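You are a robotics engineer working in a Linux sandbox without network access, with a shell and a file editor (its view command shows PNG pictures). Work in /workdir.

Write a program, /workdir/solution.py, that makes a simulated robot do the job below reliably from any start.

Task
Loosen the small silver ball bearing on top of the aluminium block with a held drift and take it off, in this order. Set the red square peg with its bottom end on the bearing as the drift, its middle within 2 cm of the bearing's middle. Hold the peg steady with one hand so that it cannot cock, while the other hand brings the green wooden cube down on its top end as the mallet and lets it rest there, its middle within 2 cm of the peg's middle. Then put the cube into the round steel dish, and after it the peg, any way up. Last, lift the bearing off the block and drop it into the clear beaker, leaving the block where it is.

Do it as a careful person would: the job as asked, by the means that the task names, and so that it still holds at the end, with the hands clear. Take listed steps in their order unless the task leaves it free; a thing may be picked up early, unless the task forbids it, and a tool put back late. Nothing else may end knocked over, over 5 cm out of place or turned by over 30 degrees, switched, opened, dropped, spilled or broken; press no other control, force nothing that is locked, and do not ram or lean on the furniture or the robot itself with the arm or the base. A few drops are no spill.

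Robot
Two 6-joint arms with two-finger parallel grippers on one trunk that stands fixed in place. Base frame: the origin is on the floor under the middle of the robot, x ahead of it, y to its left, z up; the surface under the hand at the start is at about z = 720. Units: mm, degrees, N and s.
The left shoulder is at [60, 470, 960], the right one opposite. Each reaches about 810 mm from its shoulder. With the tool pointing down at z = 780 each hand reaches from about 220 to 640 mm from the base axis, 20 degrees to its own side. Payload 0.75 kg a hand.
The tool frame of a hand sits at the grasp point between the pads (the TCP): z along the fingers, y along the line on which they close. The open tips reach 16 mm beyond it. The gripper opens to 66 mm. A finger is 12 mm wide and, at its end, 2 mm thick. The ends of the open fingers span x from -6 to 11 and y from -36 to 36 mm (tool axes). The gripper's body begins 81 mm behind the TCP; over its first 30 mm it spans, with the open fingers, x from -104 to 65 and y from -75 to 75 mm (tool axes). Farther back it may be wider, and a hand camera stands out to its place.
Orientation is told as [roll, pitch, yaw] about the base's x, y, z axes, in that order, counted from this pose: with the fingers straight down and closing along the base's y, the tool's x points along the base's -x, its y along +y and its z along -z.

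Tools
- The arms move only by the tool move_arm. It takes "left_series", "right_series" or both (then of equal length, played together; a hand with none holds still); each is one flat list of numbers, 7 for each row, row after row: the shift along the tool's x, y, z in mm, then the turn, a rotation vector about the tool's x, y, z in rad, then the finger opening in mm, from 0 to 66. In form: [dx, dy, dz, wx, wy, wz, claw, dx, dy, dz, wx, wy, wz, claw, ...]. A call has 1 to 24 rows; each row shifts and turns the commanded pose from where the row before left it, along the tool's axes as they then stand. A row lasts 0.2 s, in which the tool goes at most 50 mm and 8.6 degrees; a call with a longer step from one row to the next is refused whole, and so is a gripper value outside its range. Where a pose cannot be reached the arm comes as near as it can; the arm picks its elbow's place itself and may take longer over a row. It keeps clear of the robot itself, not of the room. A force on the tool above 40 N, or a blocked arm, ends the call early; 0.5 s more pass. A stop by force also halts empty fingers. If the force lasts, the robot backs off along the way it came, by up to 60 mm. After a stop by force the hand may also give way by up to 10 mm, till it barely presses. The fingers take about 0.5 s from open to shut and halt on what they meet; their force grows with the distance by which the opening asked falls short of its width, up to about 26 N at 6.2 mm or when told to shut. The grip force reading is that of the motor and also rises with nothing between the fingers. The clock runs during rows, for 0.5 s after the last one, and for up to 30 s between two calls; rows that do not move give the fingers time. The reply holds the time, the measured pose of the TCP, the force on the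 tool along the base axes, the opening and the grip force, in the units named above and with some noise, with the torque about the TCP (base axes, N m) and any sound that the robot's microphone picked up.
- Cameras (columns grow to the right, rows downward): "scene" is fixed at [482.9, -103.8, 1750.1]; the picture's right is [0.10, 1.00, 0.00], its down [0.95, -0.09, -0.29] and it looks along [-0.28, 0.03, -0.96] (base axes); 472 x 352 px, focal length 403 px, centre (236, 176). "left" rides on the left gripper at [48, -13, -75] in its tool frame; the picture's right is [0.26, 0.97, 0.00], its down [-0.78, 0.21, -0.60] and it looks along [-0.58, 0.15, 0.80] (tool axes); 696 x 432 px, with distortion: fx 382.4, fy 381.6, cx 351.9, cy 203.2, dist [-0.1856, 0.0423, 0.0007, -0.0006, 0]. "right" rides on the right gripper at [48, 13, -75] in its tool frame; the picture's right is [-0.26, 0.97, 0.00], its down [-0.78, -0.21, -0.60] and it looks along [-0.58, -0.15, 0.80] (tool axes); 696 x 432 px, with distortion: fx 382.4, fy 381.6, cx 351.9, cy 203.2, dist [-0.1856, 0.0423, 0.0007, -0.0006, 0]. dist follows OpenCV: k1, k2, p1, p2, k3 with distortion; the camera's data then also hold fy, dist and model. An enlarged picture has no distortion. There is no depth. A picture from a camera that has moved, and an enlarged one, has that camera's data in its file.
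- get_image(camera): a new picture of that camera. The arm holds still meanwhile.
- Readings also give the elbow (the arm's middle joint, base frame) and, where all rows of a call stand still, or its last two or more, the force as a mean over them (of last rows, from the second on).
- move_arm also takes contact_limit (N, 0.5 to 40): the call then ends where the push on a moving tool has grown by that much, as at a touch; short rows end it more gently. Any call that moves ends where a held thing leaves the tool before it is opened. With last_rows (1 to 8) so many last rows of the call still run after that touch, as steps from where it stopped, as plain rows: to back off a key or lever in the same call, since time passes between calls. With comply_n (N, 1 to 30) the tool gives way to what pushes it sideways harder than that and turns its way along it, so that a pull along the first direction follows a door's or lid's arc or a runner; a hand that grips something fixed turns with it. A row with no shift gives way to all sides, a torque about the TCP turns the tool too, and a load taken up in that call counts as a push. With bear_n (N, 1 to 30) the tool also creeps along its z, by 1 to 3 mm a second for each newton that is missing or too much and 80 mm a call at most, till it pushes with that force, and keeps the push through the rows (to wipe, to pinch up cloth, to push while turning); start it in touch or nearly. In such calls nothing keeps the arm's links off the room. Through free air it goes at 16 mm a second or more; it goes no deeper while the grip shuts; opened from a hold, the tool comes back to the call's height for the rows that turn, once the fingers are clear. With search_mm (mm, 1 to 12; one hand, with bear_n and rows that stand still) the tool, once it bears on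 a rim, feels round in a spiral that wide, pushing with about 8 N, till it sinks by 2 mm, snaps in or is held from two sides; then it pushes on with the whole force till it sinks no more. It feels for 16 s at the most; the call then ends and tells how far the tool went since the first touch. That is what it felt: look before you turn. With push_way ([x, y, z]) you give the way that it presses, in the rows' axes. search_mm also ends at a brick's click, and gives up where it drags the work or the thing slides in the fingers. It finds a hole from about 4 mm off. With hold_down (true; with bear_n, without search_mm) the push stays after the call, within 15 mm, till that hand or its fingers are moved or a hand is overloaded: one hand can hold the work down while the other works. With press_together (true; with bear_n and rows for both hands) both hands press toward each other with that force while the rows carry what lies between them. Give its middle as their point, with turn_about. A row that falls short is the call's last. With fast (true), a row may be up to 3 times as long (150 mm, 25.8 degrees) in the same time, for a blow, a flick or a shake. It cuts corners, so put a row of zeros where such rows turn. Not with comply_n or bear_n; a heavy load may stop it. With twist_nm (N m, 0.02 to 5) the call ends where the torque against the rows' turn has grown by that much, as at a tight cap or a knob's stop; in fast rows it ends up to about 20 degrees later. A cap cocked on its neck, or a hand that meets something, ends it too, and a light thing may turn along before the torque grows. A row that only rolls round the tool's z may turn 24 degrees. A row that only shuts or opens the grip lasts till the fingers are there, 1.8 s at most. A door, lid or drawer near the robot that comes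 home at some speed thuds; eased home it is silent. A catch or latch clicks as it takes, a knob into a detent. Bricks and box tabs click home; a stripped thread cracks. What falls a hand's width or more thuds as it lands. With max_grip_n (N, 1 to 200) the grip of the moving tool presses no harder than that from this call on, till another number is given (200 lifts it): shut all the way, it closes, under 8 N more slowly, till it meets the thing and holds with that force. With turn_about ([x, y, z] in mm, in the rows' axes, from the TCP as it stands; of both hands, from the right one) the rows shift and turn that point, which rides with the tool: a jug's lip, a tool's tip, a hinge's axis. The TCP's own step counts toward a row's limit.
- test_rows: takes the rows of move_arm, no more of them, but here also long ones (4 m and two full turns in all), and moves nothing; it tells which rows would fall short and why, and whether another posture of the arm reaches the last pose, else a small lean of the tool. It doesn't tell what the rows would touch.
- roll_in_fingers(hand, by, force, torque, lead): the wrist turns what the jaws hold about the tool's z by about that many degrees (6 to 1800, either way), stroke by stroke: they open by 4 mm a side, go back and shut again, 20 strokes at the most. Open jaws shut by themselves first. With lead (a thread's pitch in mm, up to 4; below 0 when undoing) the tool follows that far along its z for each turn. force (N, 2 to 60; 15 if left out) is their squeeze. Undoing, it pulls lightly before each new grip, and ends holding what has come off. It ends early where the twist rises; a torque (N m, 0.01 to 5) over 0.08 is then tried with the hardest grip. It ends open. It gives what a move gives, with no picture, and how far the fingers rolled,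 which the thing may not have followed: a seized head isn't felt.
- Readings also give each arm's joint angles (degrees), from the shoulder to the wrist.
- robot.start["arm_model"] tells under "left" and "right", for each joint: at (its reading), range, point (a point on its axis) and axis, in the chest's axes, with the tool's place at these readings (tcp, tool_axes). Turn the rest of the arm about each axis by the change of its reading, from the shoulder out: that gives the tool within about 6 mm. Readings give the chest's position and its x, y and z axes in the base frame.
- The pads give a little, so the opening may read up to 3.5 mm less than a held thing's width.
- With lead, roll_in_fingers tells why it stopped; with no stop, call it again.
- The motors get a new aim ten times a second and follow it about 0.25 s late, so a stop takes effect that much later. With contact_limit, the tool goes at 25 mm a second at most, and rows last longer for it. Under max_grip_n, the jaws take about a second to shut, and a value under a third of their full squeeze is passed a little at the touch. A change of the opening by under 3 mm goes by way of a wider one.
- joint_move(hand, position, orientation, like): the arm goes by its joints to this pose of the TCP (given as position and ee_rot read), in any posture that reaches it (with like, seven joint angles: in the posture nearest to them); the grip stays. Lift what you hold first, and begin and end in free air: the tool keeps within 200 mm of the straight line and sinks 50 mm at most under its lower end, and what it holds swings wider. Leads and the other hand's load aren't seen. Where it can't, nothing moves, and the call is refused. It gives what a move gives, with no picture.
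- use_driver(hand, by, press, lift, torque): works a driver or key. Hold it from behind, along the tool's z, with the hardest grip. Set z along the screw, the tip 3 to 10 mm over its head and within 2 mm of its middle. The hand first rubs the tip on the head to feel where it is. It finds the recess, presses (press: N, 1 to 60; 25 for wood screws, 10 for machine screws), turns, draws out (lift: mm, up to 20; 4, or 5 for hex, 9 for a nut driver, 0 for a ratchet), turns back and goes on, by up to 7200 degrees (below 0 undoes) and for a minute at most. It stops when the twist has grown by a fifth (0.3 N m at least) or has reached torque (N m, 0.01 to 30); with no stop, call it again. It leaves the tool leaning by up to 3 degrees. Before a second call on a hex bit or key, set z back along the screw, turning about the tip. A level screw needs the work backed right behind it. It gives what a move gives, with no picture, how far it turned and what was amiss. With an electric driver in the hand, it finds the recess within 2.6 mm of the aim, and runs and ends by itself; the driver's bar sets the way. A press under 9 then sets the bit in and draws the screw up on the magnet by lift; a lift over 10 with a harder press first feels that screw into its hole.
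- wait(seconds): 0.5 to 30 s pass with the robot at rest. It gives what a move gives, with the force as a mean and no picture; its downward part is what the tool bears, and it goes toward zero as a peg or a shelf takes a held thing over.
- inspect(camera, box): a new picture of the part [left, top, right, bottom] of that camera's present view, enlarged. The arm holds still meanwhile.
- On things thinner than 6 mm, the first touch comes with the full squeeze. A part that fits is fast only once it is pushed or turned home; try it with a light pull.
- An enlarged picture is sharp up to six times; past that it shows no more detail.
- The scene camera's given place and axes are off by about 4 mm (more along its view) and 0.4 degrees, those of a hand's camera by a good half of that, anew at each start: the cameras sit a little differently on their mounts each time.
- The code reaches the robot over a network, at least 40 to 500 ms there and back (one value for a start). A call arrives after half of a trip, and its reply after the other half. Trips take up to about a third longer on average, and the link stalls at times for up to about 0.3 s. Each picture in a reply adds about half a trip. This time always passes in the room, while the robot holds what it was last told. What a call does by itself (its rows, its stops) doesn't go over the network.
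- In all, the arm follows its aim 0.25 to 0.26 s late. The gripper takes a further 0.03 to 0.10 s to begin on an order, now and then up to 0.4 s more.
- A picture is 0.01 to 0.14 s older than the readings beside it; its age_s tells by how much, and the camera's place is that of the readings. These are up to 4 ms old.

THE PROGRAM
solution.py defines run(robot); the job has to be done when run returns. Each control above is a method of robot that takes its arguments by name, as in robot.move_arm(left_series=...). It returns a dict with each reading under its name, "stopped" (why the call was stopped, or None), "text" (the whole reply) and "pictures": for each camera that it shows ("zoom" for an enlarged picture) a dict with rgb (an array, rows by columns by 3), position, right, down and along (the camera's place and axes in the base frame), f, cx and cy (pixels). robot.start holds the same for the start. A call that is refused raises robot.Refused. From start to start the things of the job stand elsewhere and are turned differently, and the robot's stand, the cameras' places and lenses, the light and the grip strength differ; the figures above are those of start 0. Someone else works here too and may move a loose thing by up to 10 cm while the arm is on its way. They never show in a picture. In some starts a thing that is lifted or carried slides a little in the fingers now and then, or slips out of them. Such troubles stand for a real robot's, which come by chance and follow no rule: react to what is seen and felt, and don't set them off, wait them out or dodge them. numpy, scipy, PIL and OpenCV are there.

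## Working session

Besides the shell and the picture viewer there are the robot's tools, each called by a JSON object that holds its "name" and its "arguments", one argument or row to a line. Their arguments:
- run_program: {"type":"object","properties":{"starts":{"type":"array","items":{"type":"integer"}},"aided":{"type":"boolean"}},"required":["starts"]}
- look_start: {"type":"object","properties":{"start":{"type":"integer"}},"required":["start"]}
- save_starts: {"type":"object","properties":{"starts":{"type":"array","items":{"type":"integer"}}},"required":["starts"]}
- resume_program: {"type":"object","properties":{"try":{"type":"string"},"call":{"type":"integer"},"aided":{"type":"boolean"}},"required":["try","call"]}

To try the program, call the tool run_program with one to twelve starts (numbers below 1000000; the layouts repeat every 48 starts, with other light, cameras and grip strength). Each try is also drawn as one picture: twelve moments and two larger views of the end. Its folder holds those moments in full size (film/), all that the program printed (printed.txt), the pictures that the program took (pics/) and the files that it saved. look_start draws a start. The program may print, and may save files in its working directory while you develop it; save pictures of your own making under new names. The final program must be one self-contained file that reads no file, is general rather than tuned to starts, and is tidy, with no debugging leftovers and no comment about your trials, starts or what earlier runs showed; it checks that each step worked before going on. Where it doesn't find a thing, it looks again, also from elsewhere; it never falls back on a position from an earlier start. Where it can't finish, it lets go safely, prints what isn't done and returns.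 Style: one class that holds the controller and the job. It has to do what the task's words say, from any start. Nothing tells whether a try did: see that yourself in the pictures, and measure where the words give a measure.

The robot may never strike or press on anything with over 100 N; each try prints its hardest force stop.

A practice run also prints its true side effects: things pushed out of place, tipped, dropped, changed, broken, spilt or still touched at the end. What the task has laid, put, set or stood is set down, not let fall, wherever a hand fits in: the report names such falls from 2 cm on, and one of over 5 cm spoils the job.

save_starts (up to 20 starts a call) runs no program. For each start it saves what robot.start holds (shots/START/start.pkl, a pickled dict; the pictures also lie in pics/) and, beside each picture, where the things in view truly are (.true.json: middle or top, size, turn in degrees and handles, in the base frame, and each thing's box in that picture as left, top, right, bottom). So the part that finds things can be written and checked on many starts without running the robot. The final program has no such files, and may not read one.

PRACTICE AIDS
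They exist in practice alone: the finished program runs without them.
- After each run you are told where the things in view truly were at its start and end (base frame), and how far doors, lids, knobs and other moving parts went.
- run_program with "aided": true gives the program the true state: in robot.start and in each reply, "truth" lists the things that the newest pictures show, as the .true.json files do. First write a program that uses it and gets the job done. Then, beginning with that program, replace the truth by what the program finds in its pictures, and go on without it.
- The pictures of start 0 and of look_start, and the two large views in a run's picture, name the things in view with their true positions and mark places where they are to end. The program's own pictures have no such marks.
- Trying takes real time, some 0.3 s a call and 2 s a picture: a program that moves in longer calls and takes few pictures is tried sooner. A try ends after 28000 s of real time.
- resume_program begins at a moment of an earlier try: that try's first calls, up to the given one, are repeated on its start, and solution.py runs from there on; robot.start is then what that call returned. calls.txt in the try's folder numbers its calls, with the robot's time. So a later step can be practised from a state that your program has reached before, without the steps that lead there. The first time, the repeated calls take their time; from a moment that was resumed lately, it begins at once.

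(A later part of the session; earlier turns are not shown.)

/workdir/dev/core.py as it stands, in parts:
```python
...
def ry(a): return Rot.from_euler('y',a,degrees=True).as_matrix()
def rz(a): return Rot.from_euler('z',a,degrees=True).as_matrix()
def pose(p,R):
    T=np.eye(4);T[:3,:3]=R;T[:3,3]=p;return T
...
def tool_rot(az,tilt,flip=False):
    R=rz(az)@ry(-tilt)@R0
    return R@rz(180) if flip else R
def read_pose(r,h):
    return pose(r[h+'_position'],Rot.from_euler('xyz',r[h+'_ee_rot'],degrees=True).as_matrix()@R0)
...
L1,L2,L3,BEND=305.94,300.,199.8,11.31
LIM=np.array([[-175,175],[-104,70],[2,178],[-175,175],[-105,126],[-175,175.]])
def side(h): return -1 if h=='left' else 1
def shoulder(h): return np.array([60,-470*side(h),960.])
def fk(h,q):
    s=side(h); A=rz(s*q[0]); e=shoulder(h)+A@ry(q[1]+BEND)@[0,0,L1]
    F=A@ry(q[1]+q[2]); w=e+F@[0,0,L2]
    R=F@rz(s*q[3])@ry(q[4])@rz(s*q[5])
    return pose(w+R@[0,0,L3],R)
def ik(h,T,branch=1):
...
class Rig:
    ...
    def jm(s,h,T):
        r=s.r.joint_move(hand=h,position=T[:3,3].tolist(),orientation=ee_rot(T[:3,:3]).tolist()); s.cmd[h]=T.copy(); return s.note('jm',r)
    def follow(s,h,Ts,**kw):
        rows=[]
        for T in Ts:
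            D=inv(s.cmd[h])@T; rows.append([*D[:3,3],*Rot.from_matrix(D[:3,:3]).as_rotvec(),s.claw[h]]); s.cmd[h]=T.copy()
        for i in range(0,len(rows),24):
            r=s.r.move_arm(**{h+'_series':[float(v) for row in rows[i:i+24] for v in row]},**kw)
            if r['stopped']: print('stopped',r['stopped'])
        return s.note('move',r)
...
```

```bash
cd /workdir; cat > dev/lag.py <<'E'
import sys; sys.path.insert(0,'/workdir/dev')
from core import *
np.set_printoptions(precision=2,suppress=True,linewidth=200)
def frames(h,q):
    s=side(h); A=rz(s*q[0]); S=shoulder(h); e=S+A@ry(q[1]+BEND)@[0,0,L1]
    F=A@ry(q[1]+q[2]); w=e+F@[0,0,L2]; G=F@rz(s*q[3]); R=G@ry(q[4])@rz(s*q[5])
    ax=np.array([[0,0,s],A[:,1],A[:,1],s*F[:,2],G[:,1],s*R[:,2]]); pt=np.array([S,S,e,w,w,w]); p=w+R@[0,0,L3]
    return ax,pt,p,R
for run in ['007_start0','008_start1','008_start2','008_start7','008_start16','008_start33']:
    L=pickle.load(open(f'runs/{run}/log.pkl','rb'))
    for h in('left','right'):
        rows=[];prev=None
        for e in L:
            r=e['reply']
            if 'left_position' not in r: continue
            qc=ik(h,e['cmd'][h])
            if e['tag']=='w' and np.abs(dq).max()>.01:
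                q=ik(h,read_pose(r,h)); ax,pt,p,R=frames(h,q); S,E,w=pt[1],pt[2],pt[3]; ms=[((S+E)/2,.8,2),((E+w)/2,.7,4),(w+R[:,2]*90,.8,6)]
                tau=np.array([sum(np.cross(c-pt[j],[0,0,-9.81*m])@ax[j]/1000 for c,m,k in ms if j<k) for j in range(6)])
                rows.append((q-qc,dq,tau,q-qm))
                if run=='007_start0' and h=='left' and len(rows)<10: print(dq,q-qc,tau[1:5],np.array(r[h+'_position'])-e['cmd'][h][:3,3],r[h+'_mean force'],q-qm)
            if prev is not None and e['tag']!='w': dq=qc-prev; qm=ik(h,read_pose(r,h))
            prev=qc
        e,dq_,tau,cr=[np.array(x) for x in zip(*rows)]; o=[]
        for j in range(6):
            m=np.abs(dq_[:,j])>1; A=np.c_[np.sign(dq_[m,j]),tau[m,j]*(j in(1,2,4))]
            c=np.linalg.lstsq(A,e[m,j],rcond=None)[0]; o.append('%.2f %.2f (%.2f)'%(*c,(e[m,j]-A@c).std()))
        print(run,h[0],' | '.join(o))
E
python3 dev/lag.py
```

```text
[ 59.12  40.36 -13.15  18.21 -48.77 -30.25] [-0.38  0.15  0.93 -0.02  0.43 -0.16] [ 6.7   3.36 -0.15  0.22] [-1.62  6.65 -7.6 ] [-11.47, 13.61, 0.53] [ 0.02  0.11 -0.13  0.08 -0.06 -0.03]
[ 0.   -1.38 -1.85 -0.9   3.07  1.33] [-0.33  1.53  0.77  0.17  0.08 -0.41] [ 6.74  3.39 -0.15  0.21] [ -1.22   5.25 -18.9 ] [-5.28, 6.86, -5.92] [ 0.03 -0.02 -0.09 -0.1   0.06  0.03]
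[-1.38  1.86 -3.02  0.32  1.5  -1.18] [ 0.11  0.41  0.72 -0.14  0.05  0.06] [ 6.85  3.45 -0.15  0.22] [-3.22  2.45 -8.5 ] [-14.1, 14.0, -2.42] [ 0.01  0.09 -0.17 -0.08  0.04 -0.01]
[ 1.38 -1.86  3.02 -0.32 -1.5   1.18] [-0.37  2.28 -0.49  0.28  0.6  -0.49] [ 6.81  3.4  -0.15  0.21] [  1.38   1.95 -18.6 ] [12.77, -12.6, 0.6] [ 0.08 -0.    0.17  0.01 -0.18  0.03]
[-1.28 -2.02  3.23  0.9  -0.78 -2.01] [ 0.06  2.68 -0.37 -0.1   0.46  0.11] [ 6.63  3.36 -0.15  0.2 ] [ -1.42   0.65 -22.6 ] [14.15, -16.22, -1.31] [-0.02 -0.05  0.1   0.08 -0.01  0.  ]
[ 1.28  2.02 -3.23 -0.9   0.78  2.01] [-0.26  0.62  0.68  0.22  0.06 -0.35] [ 6.7   3.42 -0.15  0.23] [-1.02  3.95 -9.9 ] [-11.68, 13.72, -2.99] [ 0.03  0.07 -0.22 -0.05  0.13  0.1 ]
[ 0.    1.38  1.85  0.9  -3.07 -1.33] [-0.2   0.4  -0.15 -0.1   0.41 -0.03] [ 6.75  3.38 -0.15  0.23] [ 0.88  1.75 -3.3 ] [3.33, -3.09, 6.44] [ 0.04  0.04  0.12 -0.06 -0.09  0.04]
[  2.32  27.37 -38.72  -6.16  22.08  -5.39] [-0.15  0.32  1.01 -0.04 -0.47  0.19] [ 8.48  3.49 -0.12  0.12] [-0.23  3.13 -8.97] [-20.39, 25.19, -3.06] [ 0.03  0.03 -0.1  -0.08 -0.01  0.06]
[ -0.31  -1.42  18.38   4.76 -21.57  -1.81] [ 0.21  2.08 -0.23 -0.57  0.34  0.28] [ 8.42  3.43 -0.15  0.16] [ -3.35   3.01 -21.41] [13.9, -17.3, -0.2] [ 0.   -0.04  0.16  0.02 -0.12 -0.03]
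007_start0 l -0.12 0.00 (0.14) | -1.02 0.20 (0.32) | -0.49 0.08 (0.20) | -0.19 0.00 (0.18) | -0.22 0.73 (0.19) | -0.17 0.00 (0.23)
007_start0 r -0.12 0.00 (0.14) | -0.94 0.19 (0.16) | -0.40 0.14 (0.17) | -0.14 0.00 (0.16) | -0.18 -0.34 (0.13) | -0.16 0.00 (0.28)
008_start1 l -0.17 0.00 (0.06) | -1.14 0.19 (0.39) | -0.36 0.12 (0.20) | -0.07 0.00 (0.16) | -0.16 0.36 (0.18) | -0.11 0.00 (0.19)
008_start1 r -0.15 0.00 (0.06) | -1.10 0.21 (0.31) | -0.37 0.13 (0.15) | -0.14 0.00 (0.17) | -0.20 -0.04 (0.14) | -0.14 0.00 (0.13)
008_start2 l -0.16 0.00 (0.05) | -0.96 0.21 (0.26) | -0.42 0.09 (0.22) | -0.13 0.00 (0.12) | -0.13 0.81 (0.19) | -0.20 0.00 (0.16)
008_start2 r -0.15 0.00 (0.09) | -0.91 0.20 (0.37) | -0.51 0.11 (0.21) | -0.33 0.00 (0.22) | -0.32 1.82 (0.22) | -0.23 0.00 (0.19)
008_start7 l -0.11 0.00 (0.08) | -1.09 0.21 (0.27) | -0.42 0.08 (0.41) | -0.21 0.00 (0.19) | -0.27 0.19 (0.30) | -0.24 0.00 (0.25)
008_start7 r -0.12 0.00 (0.13) | -0.85 0.19 (0.30) | -0.32 0.20 (0.38) | -0.11 0.00 (0.21) | -0.12 -1.73 (0.22) | -0.15 0.00 (0.26)
008_start16 l -0.14 0.00 (0.16) | -0.90 0.22 (0.25) | -0.23 -0.00 (0.25) | -0.21 0.00 (0.21) | -0.17 0.95 (0.20) | -0.16 0.00 (0.29)
008_start16 r -0.08 0.00 (0.11) | -1.06 0.21 (0.27) | -0.30 -0.00 (0.37) | -0.09 0.00 (0.11) | -0.17 2.98 (0.29) | -0.08 0.00 (0.17)
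008_start33 l -0.15 0.00 (0.09) | -1.01 0.19 (0.18) | -0.35 0.13 (0.20) | -0.18 0.00 (0.19) | -0.21 -0.41 (0.19) | -0.22 0.00 (0.28)
008_start33 r -0.13 0.00 (0.04) | -1.00 0.18 (0.29) | -0.55 0.15 (0.21) | -0.16 0.00 (0.08) | -0.34 -0.00 (0.20) | -0.20 0.00 (0.16)
```

View /workdir/dev/fit_7.png

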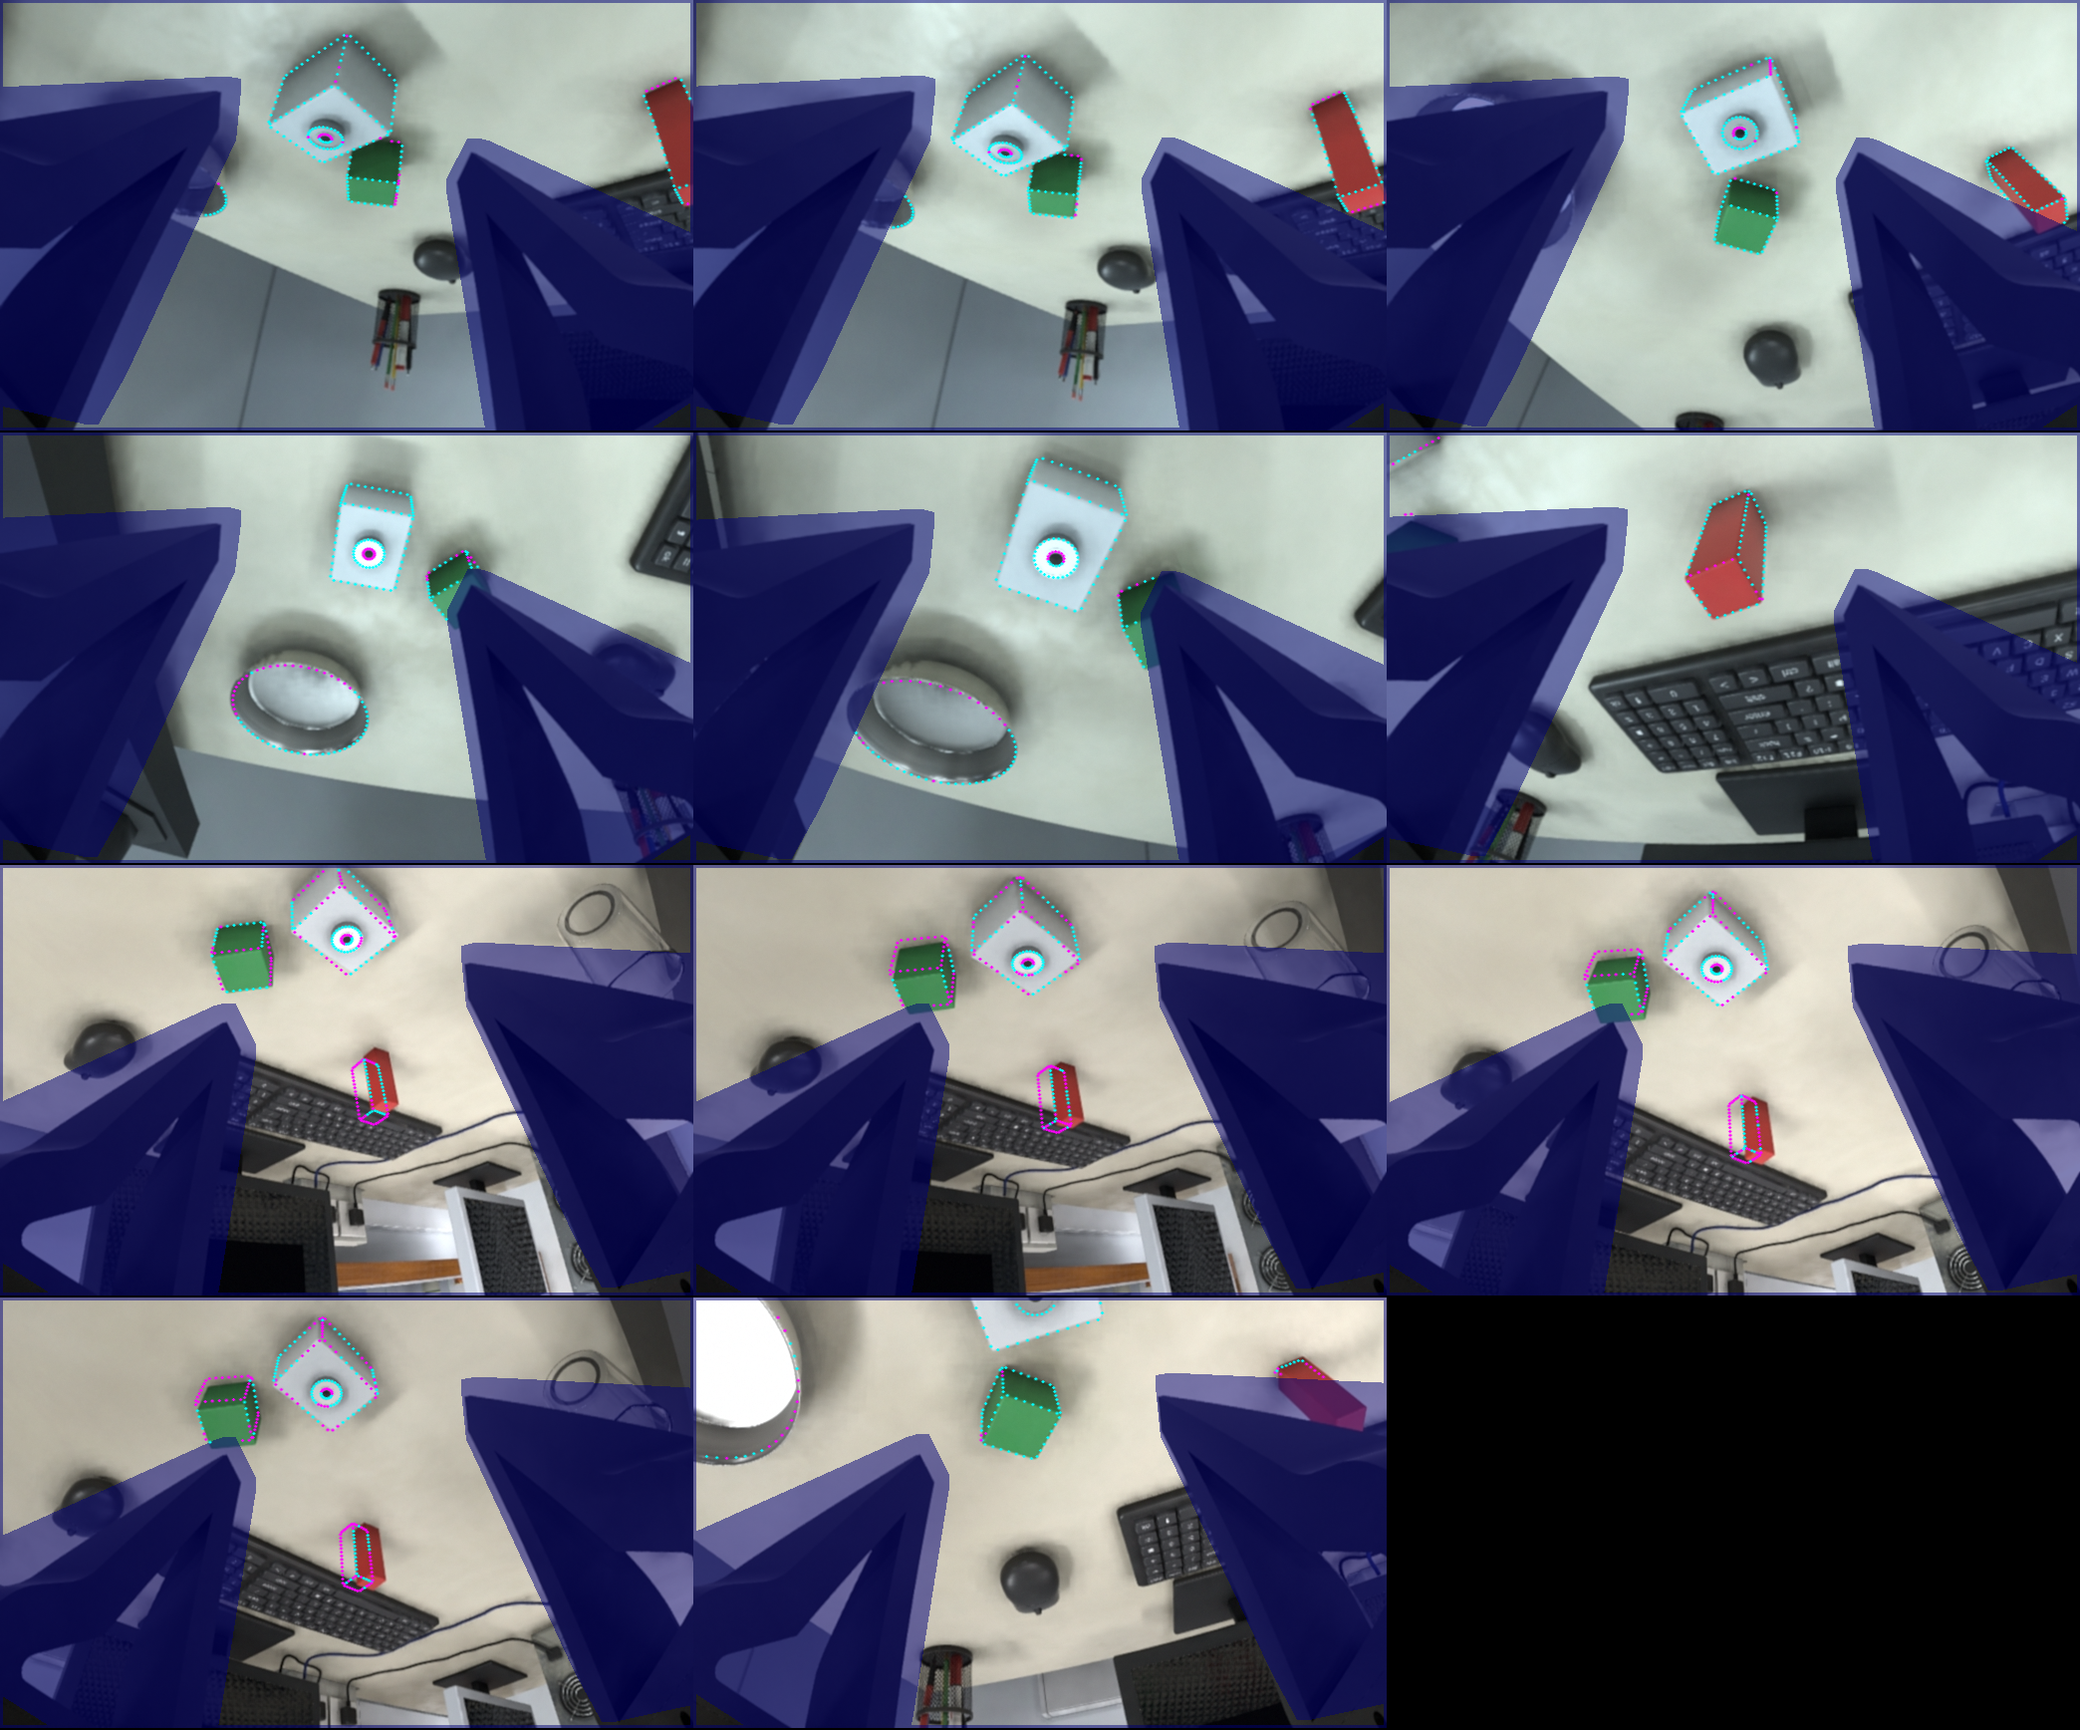

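```bash
cd /workdir; cat >> dev/core.py <<'E'
def frames(h,q):
    s=side(h); A=rz(s*q[0]); S=shoulder(h); e=S+A@ry(q[1]+BEND)@[0,0,L1]
    F=A@ry(q[1]+q[2]); w=e+F@[0,0,L2]; G=F@rz(s*q[3]); R=G@ry(q[4])@rz(s*q[5])
    ax=np.array([[0,0,s],A[:,1],A[:,1],s*F[:,2],G[:,1],s*R[:,2]]); pt=np.array([S,S,e,w,w,w]); p=w+R@[0,0,L3]
    return ax,pt,p,R
def jtorque(h,q,r):
    ax,pt,p,R=frames(h,q); F=r.get(h+'_mean force',r[h+'_ft_force'])
    return np.cross(ax,p-pt)@F/1000+ax@r[h+'_torque']
def levers(h,q):
    ax,pt,p,R=frames(h,q); g=lambda j,v: np.cross(v,[0,0,-1])@ax[j]/1000
    return np.array([g(1,pt[2]-pt[1]),g(1,pt[3]-pt[2]),g(1,p-pt[3]),g(1,100*R[:,0])])
E
cat > dev/lag2.py <<'E'
import sys; sys.path.insert(0,'/workdir/dev')
from core import *
np.set_printoptions(precision=2,suppress=True,linewidth=200)
for run in ['007_start0','008_start1','008_start2','008_start7','008_start16','008_start33']:
    L=pickle.load(open(f'runs/{run}/log.pkl','rb'))
    for h in('left','right'):
        rows=[];prev=None
        for e in L:
            r=e['reply']
            if 'left_position' not in r: continue
            qc=ik(h,e['cmd'][h])
            if e['tag']=='w' and np.abs(dq).max()>.01:
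                q=ik(h,read_pose(r,h)); rows.append((q-qc,dq,jtorque(h,q,r),levers(h,q)))
            if prev is not None and e['tag']!='w': dq=qc-prev
            prev=qc
        e,dq_,tau,lv=[np.array(x) for x in zip(*rows)]; o=[]
        for j in range(6):
            A=np.c_[tau[:,j],lv[:,:3] if j==1 else lv[:,1:3] if j==2 else lv[:,2:3] if j==4 else np.zeros((len(e),0))]
            c=np.linalg.lstsq(A,e[:,j],rcond=None)[0]; m=np.abs(dq_[:,j])>2; t=(tau[:,j]*np.sign(dq_[:,j]))[m]; o.append('%s (%.2f) f%.2f/%.2f'%(c,(e[:,j]-A@c).std(),t.mean(),t.std()))
        print(run[4:],h[0],' | '.join(o))
E
python3 dev/lag2.py
```

```text
start0 l [-0.01] (0.18) f0.60/0.73 | [-0.07  3.47  4.58 -8.38] (1.05) f0.90/1.96 | [ 0.09  0.87 -0.11] (0.17) f-5.69/1.08 | [-0.11] (0.24) f0.15/0.43 | [-0.05  2.98] (0.19) f1.59/3.18 | [-0.6] (0.28) f0.02/0.05
start0 r [0.17] (0.15) f-0.38/0.16 | [ 0.09 -7.57  9.45 -9.46] (0.84) f-0.26/1.75 | [0.09 1.26 2.77] (0.17) f-4.75/0.98 | [-0.07] (0.22) f0.04/0.06 | [-0.06  0.09] (0.16) f1.20/1.59 | [-2.41] (0.30) f0.02/0.03
start1 l [0.15] (0.14) f-0.23/0.38 | [ -0.06 -13.64  17.38 -16.39] (1.12) f1.10/1.53 | [0.07 1.31 0.18] (0.18) f-5.32/1.46 | [-0.44] (0.13) f-0.04/0.19 | [-0.04  1.92] (0.17) f2.28/2.49 | [0.96] (0.22) f0.02/0.04
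start1 r [0.01] (0.15) f-0.03/0.83 | [-0.24 -1.08  6.83  2.99] (0.91) f1.64/1.83 | [0.06 1.15 0.94] (0.22) f-5.34/3.37 | [-0.4] (0.16) f0.21/0.25 | [-0.02 -0.54] (0.21) f2.60/4.10 | [-1.73] (0.19) f0.03/0.03
start2 l [0.09] (0.15) f-0.05/0.73 | [-0.11  1.26  4.1   1.62] (0.94) f0.77/2.39 | [0.07 0.52 2.24] (0.27) f-5.72/1.49 | [-0.29] (0.16) f0.16/0.30 | [-0.02  3.01] (0.21) f3.33/2.30 | [0.13] (0.25) f0.01/0.05
start2 r [0.14] (0.16) f0.01/0.48 | [-0.38  2.54  3.72 13.93] (0.55) f1.69/0.96 | [ 0.08  1.24 -5.9 ] (0.23) f-5.58/1.12 | [-0.85] (0.19) f0.16/0.21 | [-0.07  5.9 ] (0.26) f2.51/2.03 | [-0.11] (0.27) f0.02/0.04
start7 l [0.] (0.13) f0.14/0.74 | [ 0.02 -8.7  12.31 -7.24] (1.04) f-0.00/2.37 | [ 0.07 -0.18  6.83] (0.35) f-4.51/2.36 | [-0.58] (0.20) f0.27/0.31 | [-0.03 -1.13] (0.37) f2.25/3.05 | [0.28] (0.35) f0.01/0.04
start7 r [0.15] (0.13) f-0.25/0.51 | [  0.01 -10.66  10.92 -23.61] (0.70) f0.23/1.18 | [ 0.08  0.49 16.15] (0.25) f-4.04/1.14 | [-0.38] (0.20) f0.12/0.25 | [-0.03 -6.86] (0.26) f0.86/1.91 | [-1.82] (0.27) f0.02/0.03
start16 l [0.15] (0.19) f-0.04/0.52 | [0.14 0.64 4.31 2.22] (0.88) f-0.18/1.25 | [ 0.06 -0.24  0.87] (0.24) f-4.07/1.16 | [-0.34] (0.28) f0.10/0.16 | [-0.04  3.84] (0.25) f0.42/1.88 | [-2.52] (0.28) f0.03/0.03
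start16 r [0.07] (0.13) f-0.15/0.22 | [-0.18 -2.86  7.76  6.12] (0.89) f0.43/1.49 | [ 0.07 -0.28  2.49] (0.36) f-4.49/1.37 | [-0.19] (0.15) f0.07/0.13 | [-0.02  6.49] (0.33) f2.15/2.43 | [1.66] (0.20) f0.03/0.05
start33 l [0.06] (0.16) f-0.59/0.87 | [ 0.1  -5.85  6.85  8.94] (0.90) f0.78/1.33 | [0.08 1.19 1.75] (0.20) f-4.80/1.06 | [-0.02] (0.23) f-0.09/0.30 | [-0.04  0.11] (0.25) f2.05/2.17 | [-3.3] (0.31) f0.02/0.04
start33 r [0.1] (0.10) f-0.64/0.79 | [-0.18 -2.42  8.36 -7.9 ] (0.88) f1.60/2.13 | [ 0.1   1.76 -0.5 ] (0.19) f-5.77/1.41 | [0.01] (0.15) f0.05/0.36 | [-0.06  1.18] (0.28) f3.23/2.79 | [-1.03] (0.21) f0.02/0.07
```

```bash
cd /workdir; sed -i 's|return np.cross(ax,p-pt)@F/1000+ax@r\[h+._torque.\]|return np.cross(ax,pt[3]-pt)@F/1000+ax@r[h+"_torque"]*[0,0,0,1,1,1]|' dev/core.py; python3 dev/lag2.py | cut -c1-250 | head -6;  python3 - <<'E'
import sys; sys.path.insert(0,'/workdir/dev')
from core import *
np.set_printoptions(precision=2,suppress=True,linewidth=200)
L=pickle.load(open(f'/workdir/runs/008_start2/log.pkl','rb')); h='left'
X=[];Y=[]
for e in L:
    r=e['reply']
    if e['tag']=='w' and e['cmd'][h][1,3]<500:
        qc=ik(h,e['cmd'][h]); q=ik(h,read_pose(r,h)); ax,pt,p,R=frames(h,q); F=np.array(r[h+'_mean force'])
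        rad=np.cross(ax[1],[0,0,1])
        print(q.round(),q-qc,'F',np.array([F@rad,F@ax[1],F[2]]),'tau',(np.cross(ax,p-pt)@F/1000)[:3],ax[3:]@r[h+'_torque'])
E
```

```text
start0 l [0.38] (0.15) f-0.21/0.20 | [0.4  2.12 2.7  0.44] (0.16) f-2.65/0.83 | [ 0.22  1.09 -1.17] (0.25) f-2.07/0.44 | [1.62] (0.19) f-0.10/0.03 | [0.68 1.99] (0.18) f-0.30/0.04 | [-0.6] (0.28) f0.02/0.05
start0 r [0.3] (0.14) f-0.35/0.12 | [ 0.39  2.03  2.52 -1.4 ] (0.18) f-2.23/0.26 | [0.18 1.29 3.09] (0.15) f-2.14/0.35 | [1.02] (0.20) f-0.05/0.05 | [ 0.5  -1.17] (0.13) f-0.32/0.09 | [-2.41] (0.30) f0.02/0.03
start1 l [0.47] (0.08) f-0.35/0.07 | [0.42 3.59 0.88 4.28] (0.12) f-2.80/1.00 | [0.17 0.86 3.68] (0.22) f-2.08/0.34 | [0.75] (0.12) f-0.10/0.02 | [0.41 0.72] (0.18) f-0.41/0.06 | [0.96] (0.22) f0.02/0.04
start1 r [0.37] (0.09) f-0.27/0.11 | [ 0.39  1.43  3.32 -1.28] (0.17) f-2.79/0.76 | [0.19 1.28 0.24] (0.22) f-1.43/0.83 | [1.7] (0.13) f-0.08/0.02 | [ 0.4 -0.8] (0.17) f-0.36/0.19 | [-1.73] (0.19) f0.03/0.03
start2 l [0.4] (0.07) f-0.32/0.13 | [ 0.39  3.37  1.87 -0.52] (0.15) f-2.64/0.79 | [0.19 0.72 1.56] (0.22) f-2.08/0.36 | [1.5] (0.14) f-0.07/0.06 | [0.36 2.53] (0.19) f-0.34/0.03 | [0.13] (0.25) f0.01/0.05
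start2 r [0.5] (0.10) f-0.23/0.10 | [0.45 1.97 2.34 2.05] (0.18) f-2.06/0.72 | [ 0.22  1.13 -4.03] (0.22) f-2.17/0.41 | [2.05] (0.16) f-0.09/0.06 | [0.68 4.61] (0.23) f-0.43/0.08 | [-0.11] (0.27) f0.02/0.04
[ 60.  26. 100. -16.  26.  27.] [-0.1   0.05  1.09 -0.11  0.19  0.18] F [-12.25   0.77   3.64] tau [-0.71 -0.57  3.09] [0.07 0.35 0.06]
[ 60.  26.  99. -15.  29.  25.] [-0.08  2.11  0.95 -0.09  0.01  0.22] F [-3.41  0.75 -9.35] tau [-0.47  5.22  4.32] [-0.03 -0.31 -0.03]
[ 59.  26.  97. -13.  29.  22.] [ 0.22  0.89  0.78 -0.11  0.05  0.23] F [-12.83  -0.45  -2.55] tau [-0.04  2.56  5.22] [-0.08 -0.34 -0.07]
[ 60.  26.  98. -15.  29.  25.] [-0.08  2.05 -0.14  0.1   0.52 -0.08] F [17.52  0.55 -2.77] tau [ 0.15 -0.3  -5.08] [0.05 0.37 0.04]
[ 60.  24. 101. -14.  28.  24.] [ 0.18  2.44 -0.36  0.06  0.58  0.01] F [18.09 -1.27 -4.42] tau [ 1.07  0.43 -4.86] [-0.05  0.39 -0.03]
[ 60.  24.  99. -14.  29.  25.] [-0.14  0.36  0.58  0.31  0.09 -0.33] F [-16.29   1.37   0.66] tau [-1.11  1.09  5.27] [ 0.11 -0.35  0.07]
[ 60.  26.  99. -16.  26.  27.] [-0.07  0.42 -0.35  0.07  0.54 -0.01] F [4.22 0.87 6.07] tau [-0.36 -3.64 -3.54] [0.07 0.34 0.05]
[ 52.  52.  35.   3.  90. -42.] [ 0.1   0.6   0.65 -0.04 -0.05  0.24] F [-35.01  -0.77  -5.56] tau [0.82 5.07 8.28] [-0.1  -0.38  0.03]
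[ 66.  29.  86. -16.  49.  41.] [-0.18  2.44  0.35  0.19 -0.34 -0.13] F [21.33  0.89 -2.24] tau [ 0.41 -0.56 -5.98] [0.1  0.37 0.04]
[ 51.  39.  56.   5.  79. -35.] [ 0.21  0.62  0.51 -0.24  0.    0.32] F [-25.97  -0.61  -4.85] tau [0.75 3.45 7.36] [-0.11 -0.33  0.01]
[ 51.  39.  53.   5.  83. -36.] [ 0.1   0.87  0.75 -0.13 -0.04 -0.05] F [-23.59  -0.57  -6.42] tau [0.71 3.86 6.94] [-0.08 -0.31 -0.03]
[ 49.  42.  47.   5.  86. -36.] [ 0.12  0.71  0.31 -0.17  0.18  0.21] F [-30.32  -0.52  -6.9 ] tau [0.8  4.17 8.03] [-0.11 -0.28  0.08]
[ 50.  41.  52.   5.  83. -36.] [-0.17  2.97 -0.19 -0.09  0.29 -0.09] F [32.28  0.55  3.09] tau [-0.84 -2.63 -7.87] [-0.02  0.31 -0.03]
[ 50.  38.  57.   5.  81. -36.] [ 0.16  2.79 -0.03 -0.25  0.22  0.25] F [29.99 -0.55  2.86] tau [-0.2  -2.36 -7.68] [-0.11  0.33  0.06]
[ 50.  39.  53.   5.  83. -36.] [-0.16  0.36  0.81 -0.06 -0.03 -0.09] F [-28.34   0.5   -6.42] tau [0.2  3.79 7.86] [ 0.03 -0.35 -0.03]
[ 50.  39.  55.   5.  80. -36.] [-0.14  0.6  -0.41 -0.17  0.51  0.23] F [6.85 0.73 6.65] tau [-0.52 -3.87 -3.63] [-0.01  0.36 -0.  ]
[ 44.  34.  73.  15.  65. -54.] [ 0.14  2.79 -0.31 -0.32  0.46  0.23] F [24.91 -0.45 -0.77] tau [-0.91 -1.15 -6.67] [-0.06  0.32  0.03]
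[58. 28. 90. -3. 43.  7.] [-0.21  2.51 -0.18  0.14  0.35 -0.38] F [20.03  0.22 -2.52] tau [ 0.03 -0.46 -5.7 ] [-0.12  0.37 -0.1 ]
[  17.    6.  129.   49.   45. -107.] [ 0.09  1.61  0.03 -0.24  0.06  0.19] F [14.44 -0.66 -4.62] tau [-1.34  0.25 -4.39] [-0.11  0.3  -0.07]
[ 39.   1. 129.  42.  44. -94.] [-0.3   0.5   0.02  0.16  0.06 -0.63] F [5.98 1.9  3.46] tau [-1.2  -1.56 -3.12] [0.06 0.35 0.02]
[ 46.  11. 107.   2.  58. -22.] [-0.11  0.21  0.73 -0.14  0.   -0.23] F [-15.32   0.81  -2.18] tau [-0.21  1.7   5.79] [ 0.07 -0.32 -0.01]
[ 40.  -0. 117.  25.  59. -82.] [ 0.2   1.69 -0.1  -0.39  0.19  0.33] F [15.53 -0.74  0.44] tau [-0.85 -0.49 -5.13] [-0.11  0.35 -0.05]
```

```bash
cd /workdir; cat > solution.py <<'E'
import sys; sys.path.insert(0,'/workdir/dev')
from core import *
np.set_printoptions(precision=2,suppress=True,linewidth=200)
def ok(h,T):
    q=ik(h,T)
    return q is not None and (q>LIM[:,0]+8).all() and (q<LIM[:,1]-8).all() and q[4]>20 and q[2]>48
def lag(h,q):
    l=levers(h,q); g=3.7*l[0]+2.3*l[1]+.7*l[2]; e=1.15*l[1]+.4*l[2]
    return np.array([0,g,e,0,.5*l[2],0]),np.array([.14,.1+.62*abs(g),.42,.15,.22,.18])
def run(robot):
    g=Rig(robot); rng=np.random.default_rng(int(robot.start['left_position'][0]*10)); out=[]
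    park={'right':pose([330,-470,1050],tool_rot(0,0)),'left':pose([330,470,1050],tool_rot(0,0))}
    for h in park: g.jm(h,park[h])
    for h in park:
        s=np.zeros(6)
        def go(T,step):
            nonlocal s
            A=read_pose(g.last,h); q0=ik(h,A); q1=ik(h,T); n=int(max(2,np.linalg.norm(T[:3,3]-A[:3,3])/step*1.6,np.abs(q1-q0).max()/2))
            Ts=[];qp=q0
            for k in range(1,n+1):
                q=q0+(q1-q0)*np.sin(k/n*np.pi/2); s=np.clip(s+(q-qp)/.06,-1,1); qp=q; sag,band=lag(h,q); Ts.append(fk(h,q-sag+band*s))
            Ts.append(Ts[-1]); r=g.follow(h,Ts); B=read_pose(r,h)
            out.append(dict(h=h,q0=q0,q1=q1,q=ik(h,B),qc=ik(h,g.cmd[h]),s=s.copy(),err=B[:3,3]-T[:3,3],d=T[:3,3]-A[:3,3],step=step,tau=jtorque(h,q1,r),F=r.get(h+'_mean force')))
        for k in range(6):
            while True:
                c=np.array([rng.uniform(260,600),-side(h)*rng.uniform(-100,300),rng.uniform(900,930)]); d=c-shoulder(h)
                T=pose(c,tool_rot(np.degrees(np.arctan2(d[1],d[0]))+rng.uniform(-45,45),rng.uniform(0,55)))
                if all(ok(h,pose(c+v,T[:3,:3])) for v in np.r_[np.eye(3),-np.eye(3)]*25) and (T@[0,0,-200,1])[0]>230: break
            go(T,20)
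            for j in range(5):
                v=rng.normal(size=3); v*=rng.choice([2,5,10,25])/np.linalg.norm(v); go(pose(c+v,T[:3,:3]),5)
            for z in(20,0,-2,-4,-6): go(pose(c+[0,0,z],T[:3,:3]),5)
            if k==2:
                a=read_pose(g.last,h); q=ik(h,a); t0=g.last['time_s']; r=g.jm(h,fk(h,q-lag(h,q)[0])); s=s*0; print('sync',read_pose(r,h)[:3,3]-a[:3,3],r['time_s']-t0,r[h+'_ft_force'])
        go(park[h],20)
    pickle.dump(out,open('out.pkl','wb'))
E
```

```text
(no output)
```

{"name": "run_program", "arguments": {
  "starts": [3,4,5]
}}

```text
start 3: the program ran to its end; ended at 282 s after 146 calls; force stops 0; side effects: none; picture: runs/009_start3/film.png
truly, at the start (base frame, mm): square peg middle [394.0, -60.0, 757.0], turned -44.0 degrees; ball bearing middle [470.0, -100.0, 769.0], turned -90.0 degrees; wooden cube middle [500.0, -338.0, 740.0], turned -133.0 degrees; steel parts dish middle [353.0, -372.0, 741.0], turned 140.0 degrees; lab beaker middle [288.0, -47.0, 767.0], turned -69.0 degrees; aluminium block middle [470.0, -100.0, 743.0], turned -90.0 degrees
truly, at the end (base frame, mm): square peg middle [394.0, -60.0, 757.0], turned -44.0 degrees; ball bearing middle [470.0, -100.0, 769.0], turned -90.0 degrees; wooden cube middle [500.0, -338.0, 740.0], turned -133.0 degrees; steel parts dish middle [353.0, -372.0, 741.0], turned 140.0 degrees; lab beaker middle [288.0, -47.0, 767.0], turned -69.0 degrees; computer tower middle [510.0, 762.0, 888.0], turned -90.0 degrees
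sync [ 0.  -0.1 -0.3] 0.7999999999999972 [6.4, 4.2, 0.8]
sync [-0.1 -0.5 -0.4] 0.799999999999983 [-0.3, -1.9, -1.7]

start 4: the program ran to its end; ended at 314 s after 144 calls; force stops 0; side effects: none; picture: runs/009_start4/film.png
truly, at the start (base frame, mm): square peg middle [466.0, 81.0, 757.0], turned -43.0 degrees; ball bearing middle [420.0, -50.0, 769.0], turned -90.0 degrees; wooden cube middle [474.0, -332.0, 740.0], turned -23.0 degrees; steel parts dish middle [296.0, -232.0, 741.0], turned -105.0 degrees; lab beaker middle [283.0, 204.0, 767.0], turned -114.0 degrees; aluminium block middle [420.0, -50.0, 743.0], turned -90.0 degrees
truly, at the end (base frame, mm): square peg middle [466.0, 81.0, 757.0], turned -43.0 degrees; ball bearing middle [420.0, -50.0, 769.0], turned -90.0 degrees; wooden cube middle [474.0, -332.0, 740.0], turned -23.0 degrees; steel parts dish middle [296.0, -232.0, 741.0], turned -105.0 degrees; lab beaker middle [283.0, 204.0, 767.0], turned -114.0 degrees; video lead middle [616.0, 457.0, 755.0]; computer tower middle [460.0, 812.0, 888.0], turned -90.0 degrees
sync [-1.1  0.2 -0.2] 1.0 [-4.5, -1.1, -2.4]
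sync [-0.1  0.3 -0.4] 1.0999999999999943 [-1.4, -0.4, -3.7]

start 5: the program ran to its end; ended at 333 s after 150 calls; force stops 0; side effects: none; picture: runs/009_start5/film.png
truly, at the start (base frame, mm): square peg middle [310.0, 21.0, 757.0], turned -155.0 degrees; ball bearing middle [420.0, -50.0, 769.0], turned -90.0 degrees; wooden cube middle [401.0, -190.0, 740.0], turned 82.0 degrees; steel parts dish middle [271.0, -101.0, 741.0], turned 3.0 degrees; lab beaker middle [410.0, 180.0, 767.0], turned -134.0 degrees; aluminium block middle [420.0, -50.0, 743.0], turned -90.0 degrees
truly, at the end (base frame, mm): square peg middle [310.0, 21.0, 757.0], turned -155.0 degrees; ball bearing middle [420.0, -50.0, 769.0], turned -90.0 degrees; wooden cube middle [401.0, -190.0, 740.0], turned 82.0 degrees; steel parts dish middle [271.0, -101.0, 741.0], turned 3.0 degrees; lab beaker middle [410.0, 180.0, 767.0], turned -134.0 degrees; video lead middle [616.0, 457.0, 755.0]; computer tower middle [460.0, 812.0, 888.0], turned -90.0 degrees
sync [-0.2  0.2 -0.1] 0.8999999999999915 [-2.2, -0.7, -2.4]
sync [-0.3  0.6 -0.2] 0.9000000000000057 [-4.8, 3.4, -3.8]
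```

```bash
cd /workdir; cp solution.py dev/collect2.py; cat > dev/lag3.py <<'E'
import sys,glob; sys.path.insert(0,'/workdir/dev')
from core import *
np.set_printoptions(precision=2,suppress=True,linewidth=200)
O=[]
for f in sorted(glob.glob(f'runs/{sys.argv[1]}_*/out.pkl')):
    o=pickle.load(open(f,'rb')); O+=o
    for h in('left','right'):
        e=np.array([d['err'] for d in o if d['h']==h and d['step']==5]); print(f,h,e.mean(0),e.std(0),np.abs(e).max(0))
for d in O[:24]: print(d['d'],d['q1']-d['q0'],'->',d['q']-d['q1'],d['err'])
for j in range(6):
  for sg in(-1,1):
    S=[d for d in O if d['step']==5 and sg*(d['q1']-d['q0'])[j]>.25]
    lv=np.array([levers(d['h'],d['q']) for d in S]); y=np.array([(d['q']-d['qc'])[j] for d in S])
    A=np.c_[np.ones(len(S)),lv[:,:3] if j==1 else lv[:,1:3] if j==2 else lv[:,2:3] if j==4 else np.zeros((len(S),0))]
    c=np.linalg.lstsq(A,y,rcond=None)[0]; print(j,sg,len(S),c,(y-A@c).std().round(3),np.mean([(d['q']-d['q1'])[j] for d in S]).round(2))
E
python3 dev/lag3.py 009
```

```text
runs/009_start3/out.pkl left [-0.12 -0.12 -0.1 ] [0.48 0.55 1.64] [1.07 1.65 3.33]
runs/009_start3/out.pkl right [-0.52 -0.01 -0.38] [0.6  0.53 2.49] [1.55 1.54 4.64]
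runs/009_start4/out.pkl left [ 0.09 -0.11  0.41] [0.51 0.74 2.26] [1.67 1.64 4.17]
runs/009_start4/out.pkl right [-0.27 -0.16  0.  ] [0.49 0.45 1.37] [1.63 1.32 3.15]
runs/009_start5/out.pkl left [-0.2  -0.13 -0.13] [0.49 0.67 1.26] [1.06 2.09 2.66]
runs/009_start5/out.pkl right [-0.07 -0.62 -0.33] [0.66 0.54 1.78] [1.8  1.84 4.5 ]
[ -41.09  545.7  -128.61] [ 58.25  44.89 -17.93  67.67 -58.14 -87.41] -> [ 0.06 -0.34 -0.02 -0.7  -0.18  0.79] [ 0.29 -0.1   2.71]
[ 1.59  0.64 -2.3 ] [-0.23  0.53 -0.42  0.31  0.4  -0.44] -> [ 0.01 -0.15 -0.09 -0.06 -0.02  0.08] [0.21 0.46 2.1 ]
[-5.67 -8.52 -8.05] [ 0.04 -0.81  3.14  3.64 -0.78 -4.12] -> [-0.02  0.23  0.2  -0.13 -0.57  0.01] [ 1.47 -1.18 -3.85]
[-20.79  17.54   4.66] [ 3.19  0.4  -1.51 -1.18 -1.71  3.39] -> [ 0.03 -0.25  0.01 -0.55 -0.2   0.58] [ 0.59 -0.24  1.84]
[23.2  -6.82  2.7 ] [-3.07  0.73 -1.89 -1.7   3.12  0.15] -> [ 0.13 -0.36  0.13 -0.5  -0.36  0.66] [-0.1  -0.18  2.2 ]
[-10.67  -0.36  -2.97] [ 1.   -0.54  1.63  1.91 -0.86 -1.58] -> [ 0.    0.32  0.   -0.35 -0.17  0.15] [ 0.47 -0.54 -3.73]
[ 9.41 -0.7  24.69] [-1.15 -1.66 -2.3  -5.49  2.58  5.86] -> [ 0.09  0.29 -0.03 -0.41  0.02  0.33] [-0.81 -0.1  -3.39]
[  0.81   0.1  -16.61] [-0.09  1.59  1.12  5.22 -1.28 -5.85] -> [-0.   -0.25  0.06 -0.37  0.06  0.26] [-0.21 -0.5   1.61]
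[ 0.21  0.5  -3.61] [ 0.    0.45  0.03  0.86 -0.17 -0.82] -> [-0.   -0.24  0.02 -0.42  0.1   0.38] [-0.21 -0.4   1.71]
[ 0.21  0.4  -3.71] [ 0.    0.44  0.07  0.92 -0.2  -0.94] -> [-0.01 -0.32  0.15 -0.35  0.06  0.23] [-0.31 -0.8   1.81]
[ 0.31  0.8  -3.81] [ 0.01  0.52 -0.06  0.85 -0.17 -0.8 ] -> [-0.02 -0.17 -0.01 -0.57  0.03  0.6 ] [ 0.19 -0.5   1.01]
[186.36 -74.43   0.63] [-10.36  10.26 -29.19 -66.84  18.98  85.3 ] -> [-0.07  0.06 -0.56  0.23  0.46 -0.28] [0.74 0.53 2.37]
[ 4.08  0.64 -1.72] [-0.22  0.87 -1.27 -0.06  0.44 -0.07] -> [-0.05 -0.18 -0.01  0.09  0.05  0.  ] [ 0.22 -0.14  2.02]
[-4.79 -2.2  -1.06] [ 0.24 -1.    1.97 -0.2  -0.84  0.23] -> [ 0.03  0.5  -0.35  0.    0.41  0.12] [-0.41  0.1  -3.74]
[-12.39  -9.62 -16.66] [ 0.32 -2.64  8.29 -0.08 -6.21  0.13] -> [ 0.01  0.42  0.01 -0.11  0.02  0.19] [-0.31 -0.58 -4.64]
[ 7.98 12.04 24.16] [ 0.2   1.32 -7.04 -0.16  5.27  0.28] -> [ 0.05  0.02 -0.41 -0.11  0.14  0.05] [0.62 1.16 2.34]
[-9.24 13.59 11.14] [ 1.69  0.63 -3.4  -1.07  3.    2.27] -> [-0.04 -0.2   0.02  0.01  0.04 -0.03] [ 0.24 -0.29  2.06]
[ 13.26 -15.23   3.73] [-2.15 -0.76  0.59  1.38  0.34 -2.77] -> [-0.    0.56 -0.32  0.09  0.31 -0.05] [-0.16  0.13 -4.53]
[  0.16  -0.13 -15.47] [ 0.    0.4   2.48 -0.02 -3.43 -0.06] -> [-0.03  0.19 -0.46 -0.02  0.53  0.01] [ 0.34 -0.07  0.17]
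[-0.34  0.07 -2.17] [ 0.03 -0.08  0.66  0.03 -0.83 -0.02] -> [-0.03  0.16 -0.46  0.13  0.46 -0.09] [0.24 0.33 0.57]
[-0.24 -0.33 -2.57] [ 0.03 -0.05  0.65 -0.12 -0.76  0.08] -> [-0.02 -0.03  0.22 -0.13 -0.14 -0.1 ] [ 0.14 -0.77 -0.93]
[-0.14  0.77 -1.07] [ 0.02  0.14 -0.03  0.14 -0.16  0.08] -> [ 0.01  0.1  -0.02  0.18  0.19 -0.02] [-0.76 -0.07 -1.23]
[  75.01 -128.95   13.21] [ -7.74  -4.18   5.09 -23.23   5.42  48.55] -> [ 0.06  0.33 -0.01  0.05  0.39 -0.09] [-1.41 -0.55 -3.91]
[  2.24   1.4  -21.06] [-0.05  1.5   1.7  -1.14 -3.65  1.81] -> [-0.02 -0.26  0.27  0.27 -0.13 -0.22] [-0.84 -0.    0.86]
0 -1 77 [0.19] 0.099 0.05
0 1 81 [-0.14] 0.09 -0.0
1 -1 109 [0.74 6.25 2.49 0.49] 0.125 0.31
1 1 182 [-1.11  1.46  4.03  0.25] 0.11 -0.15
2 -1 106 [ 1.74 -3.67 -0.14] 0.209 -0.04
2 1 168 [ 0.52 -2.54  0.3 ] 0.198 -0.07
3 -1 104 [0.22] 0.292 0.07
3 1 111 [-0.19] 0.298 -0.04
4 -1 201 [ 0.39 -0.39] 0.214 0.11
4 1 106 [-0.   -1.09] 0.24 0.1
5 -1 132 [0.17] 0.291 -0.01
5 1 124 [-0.21] 0.288 -0.03
```

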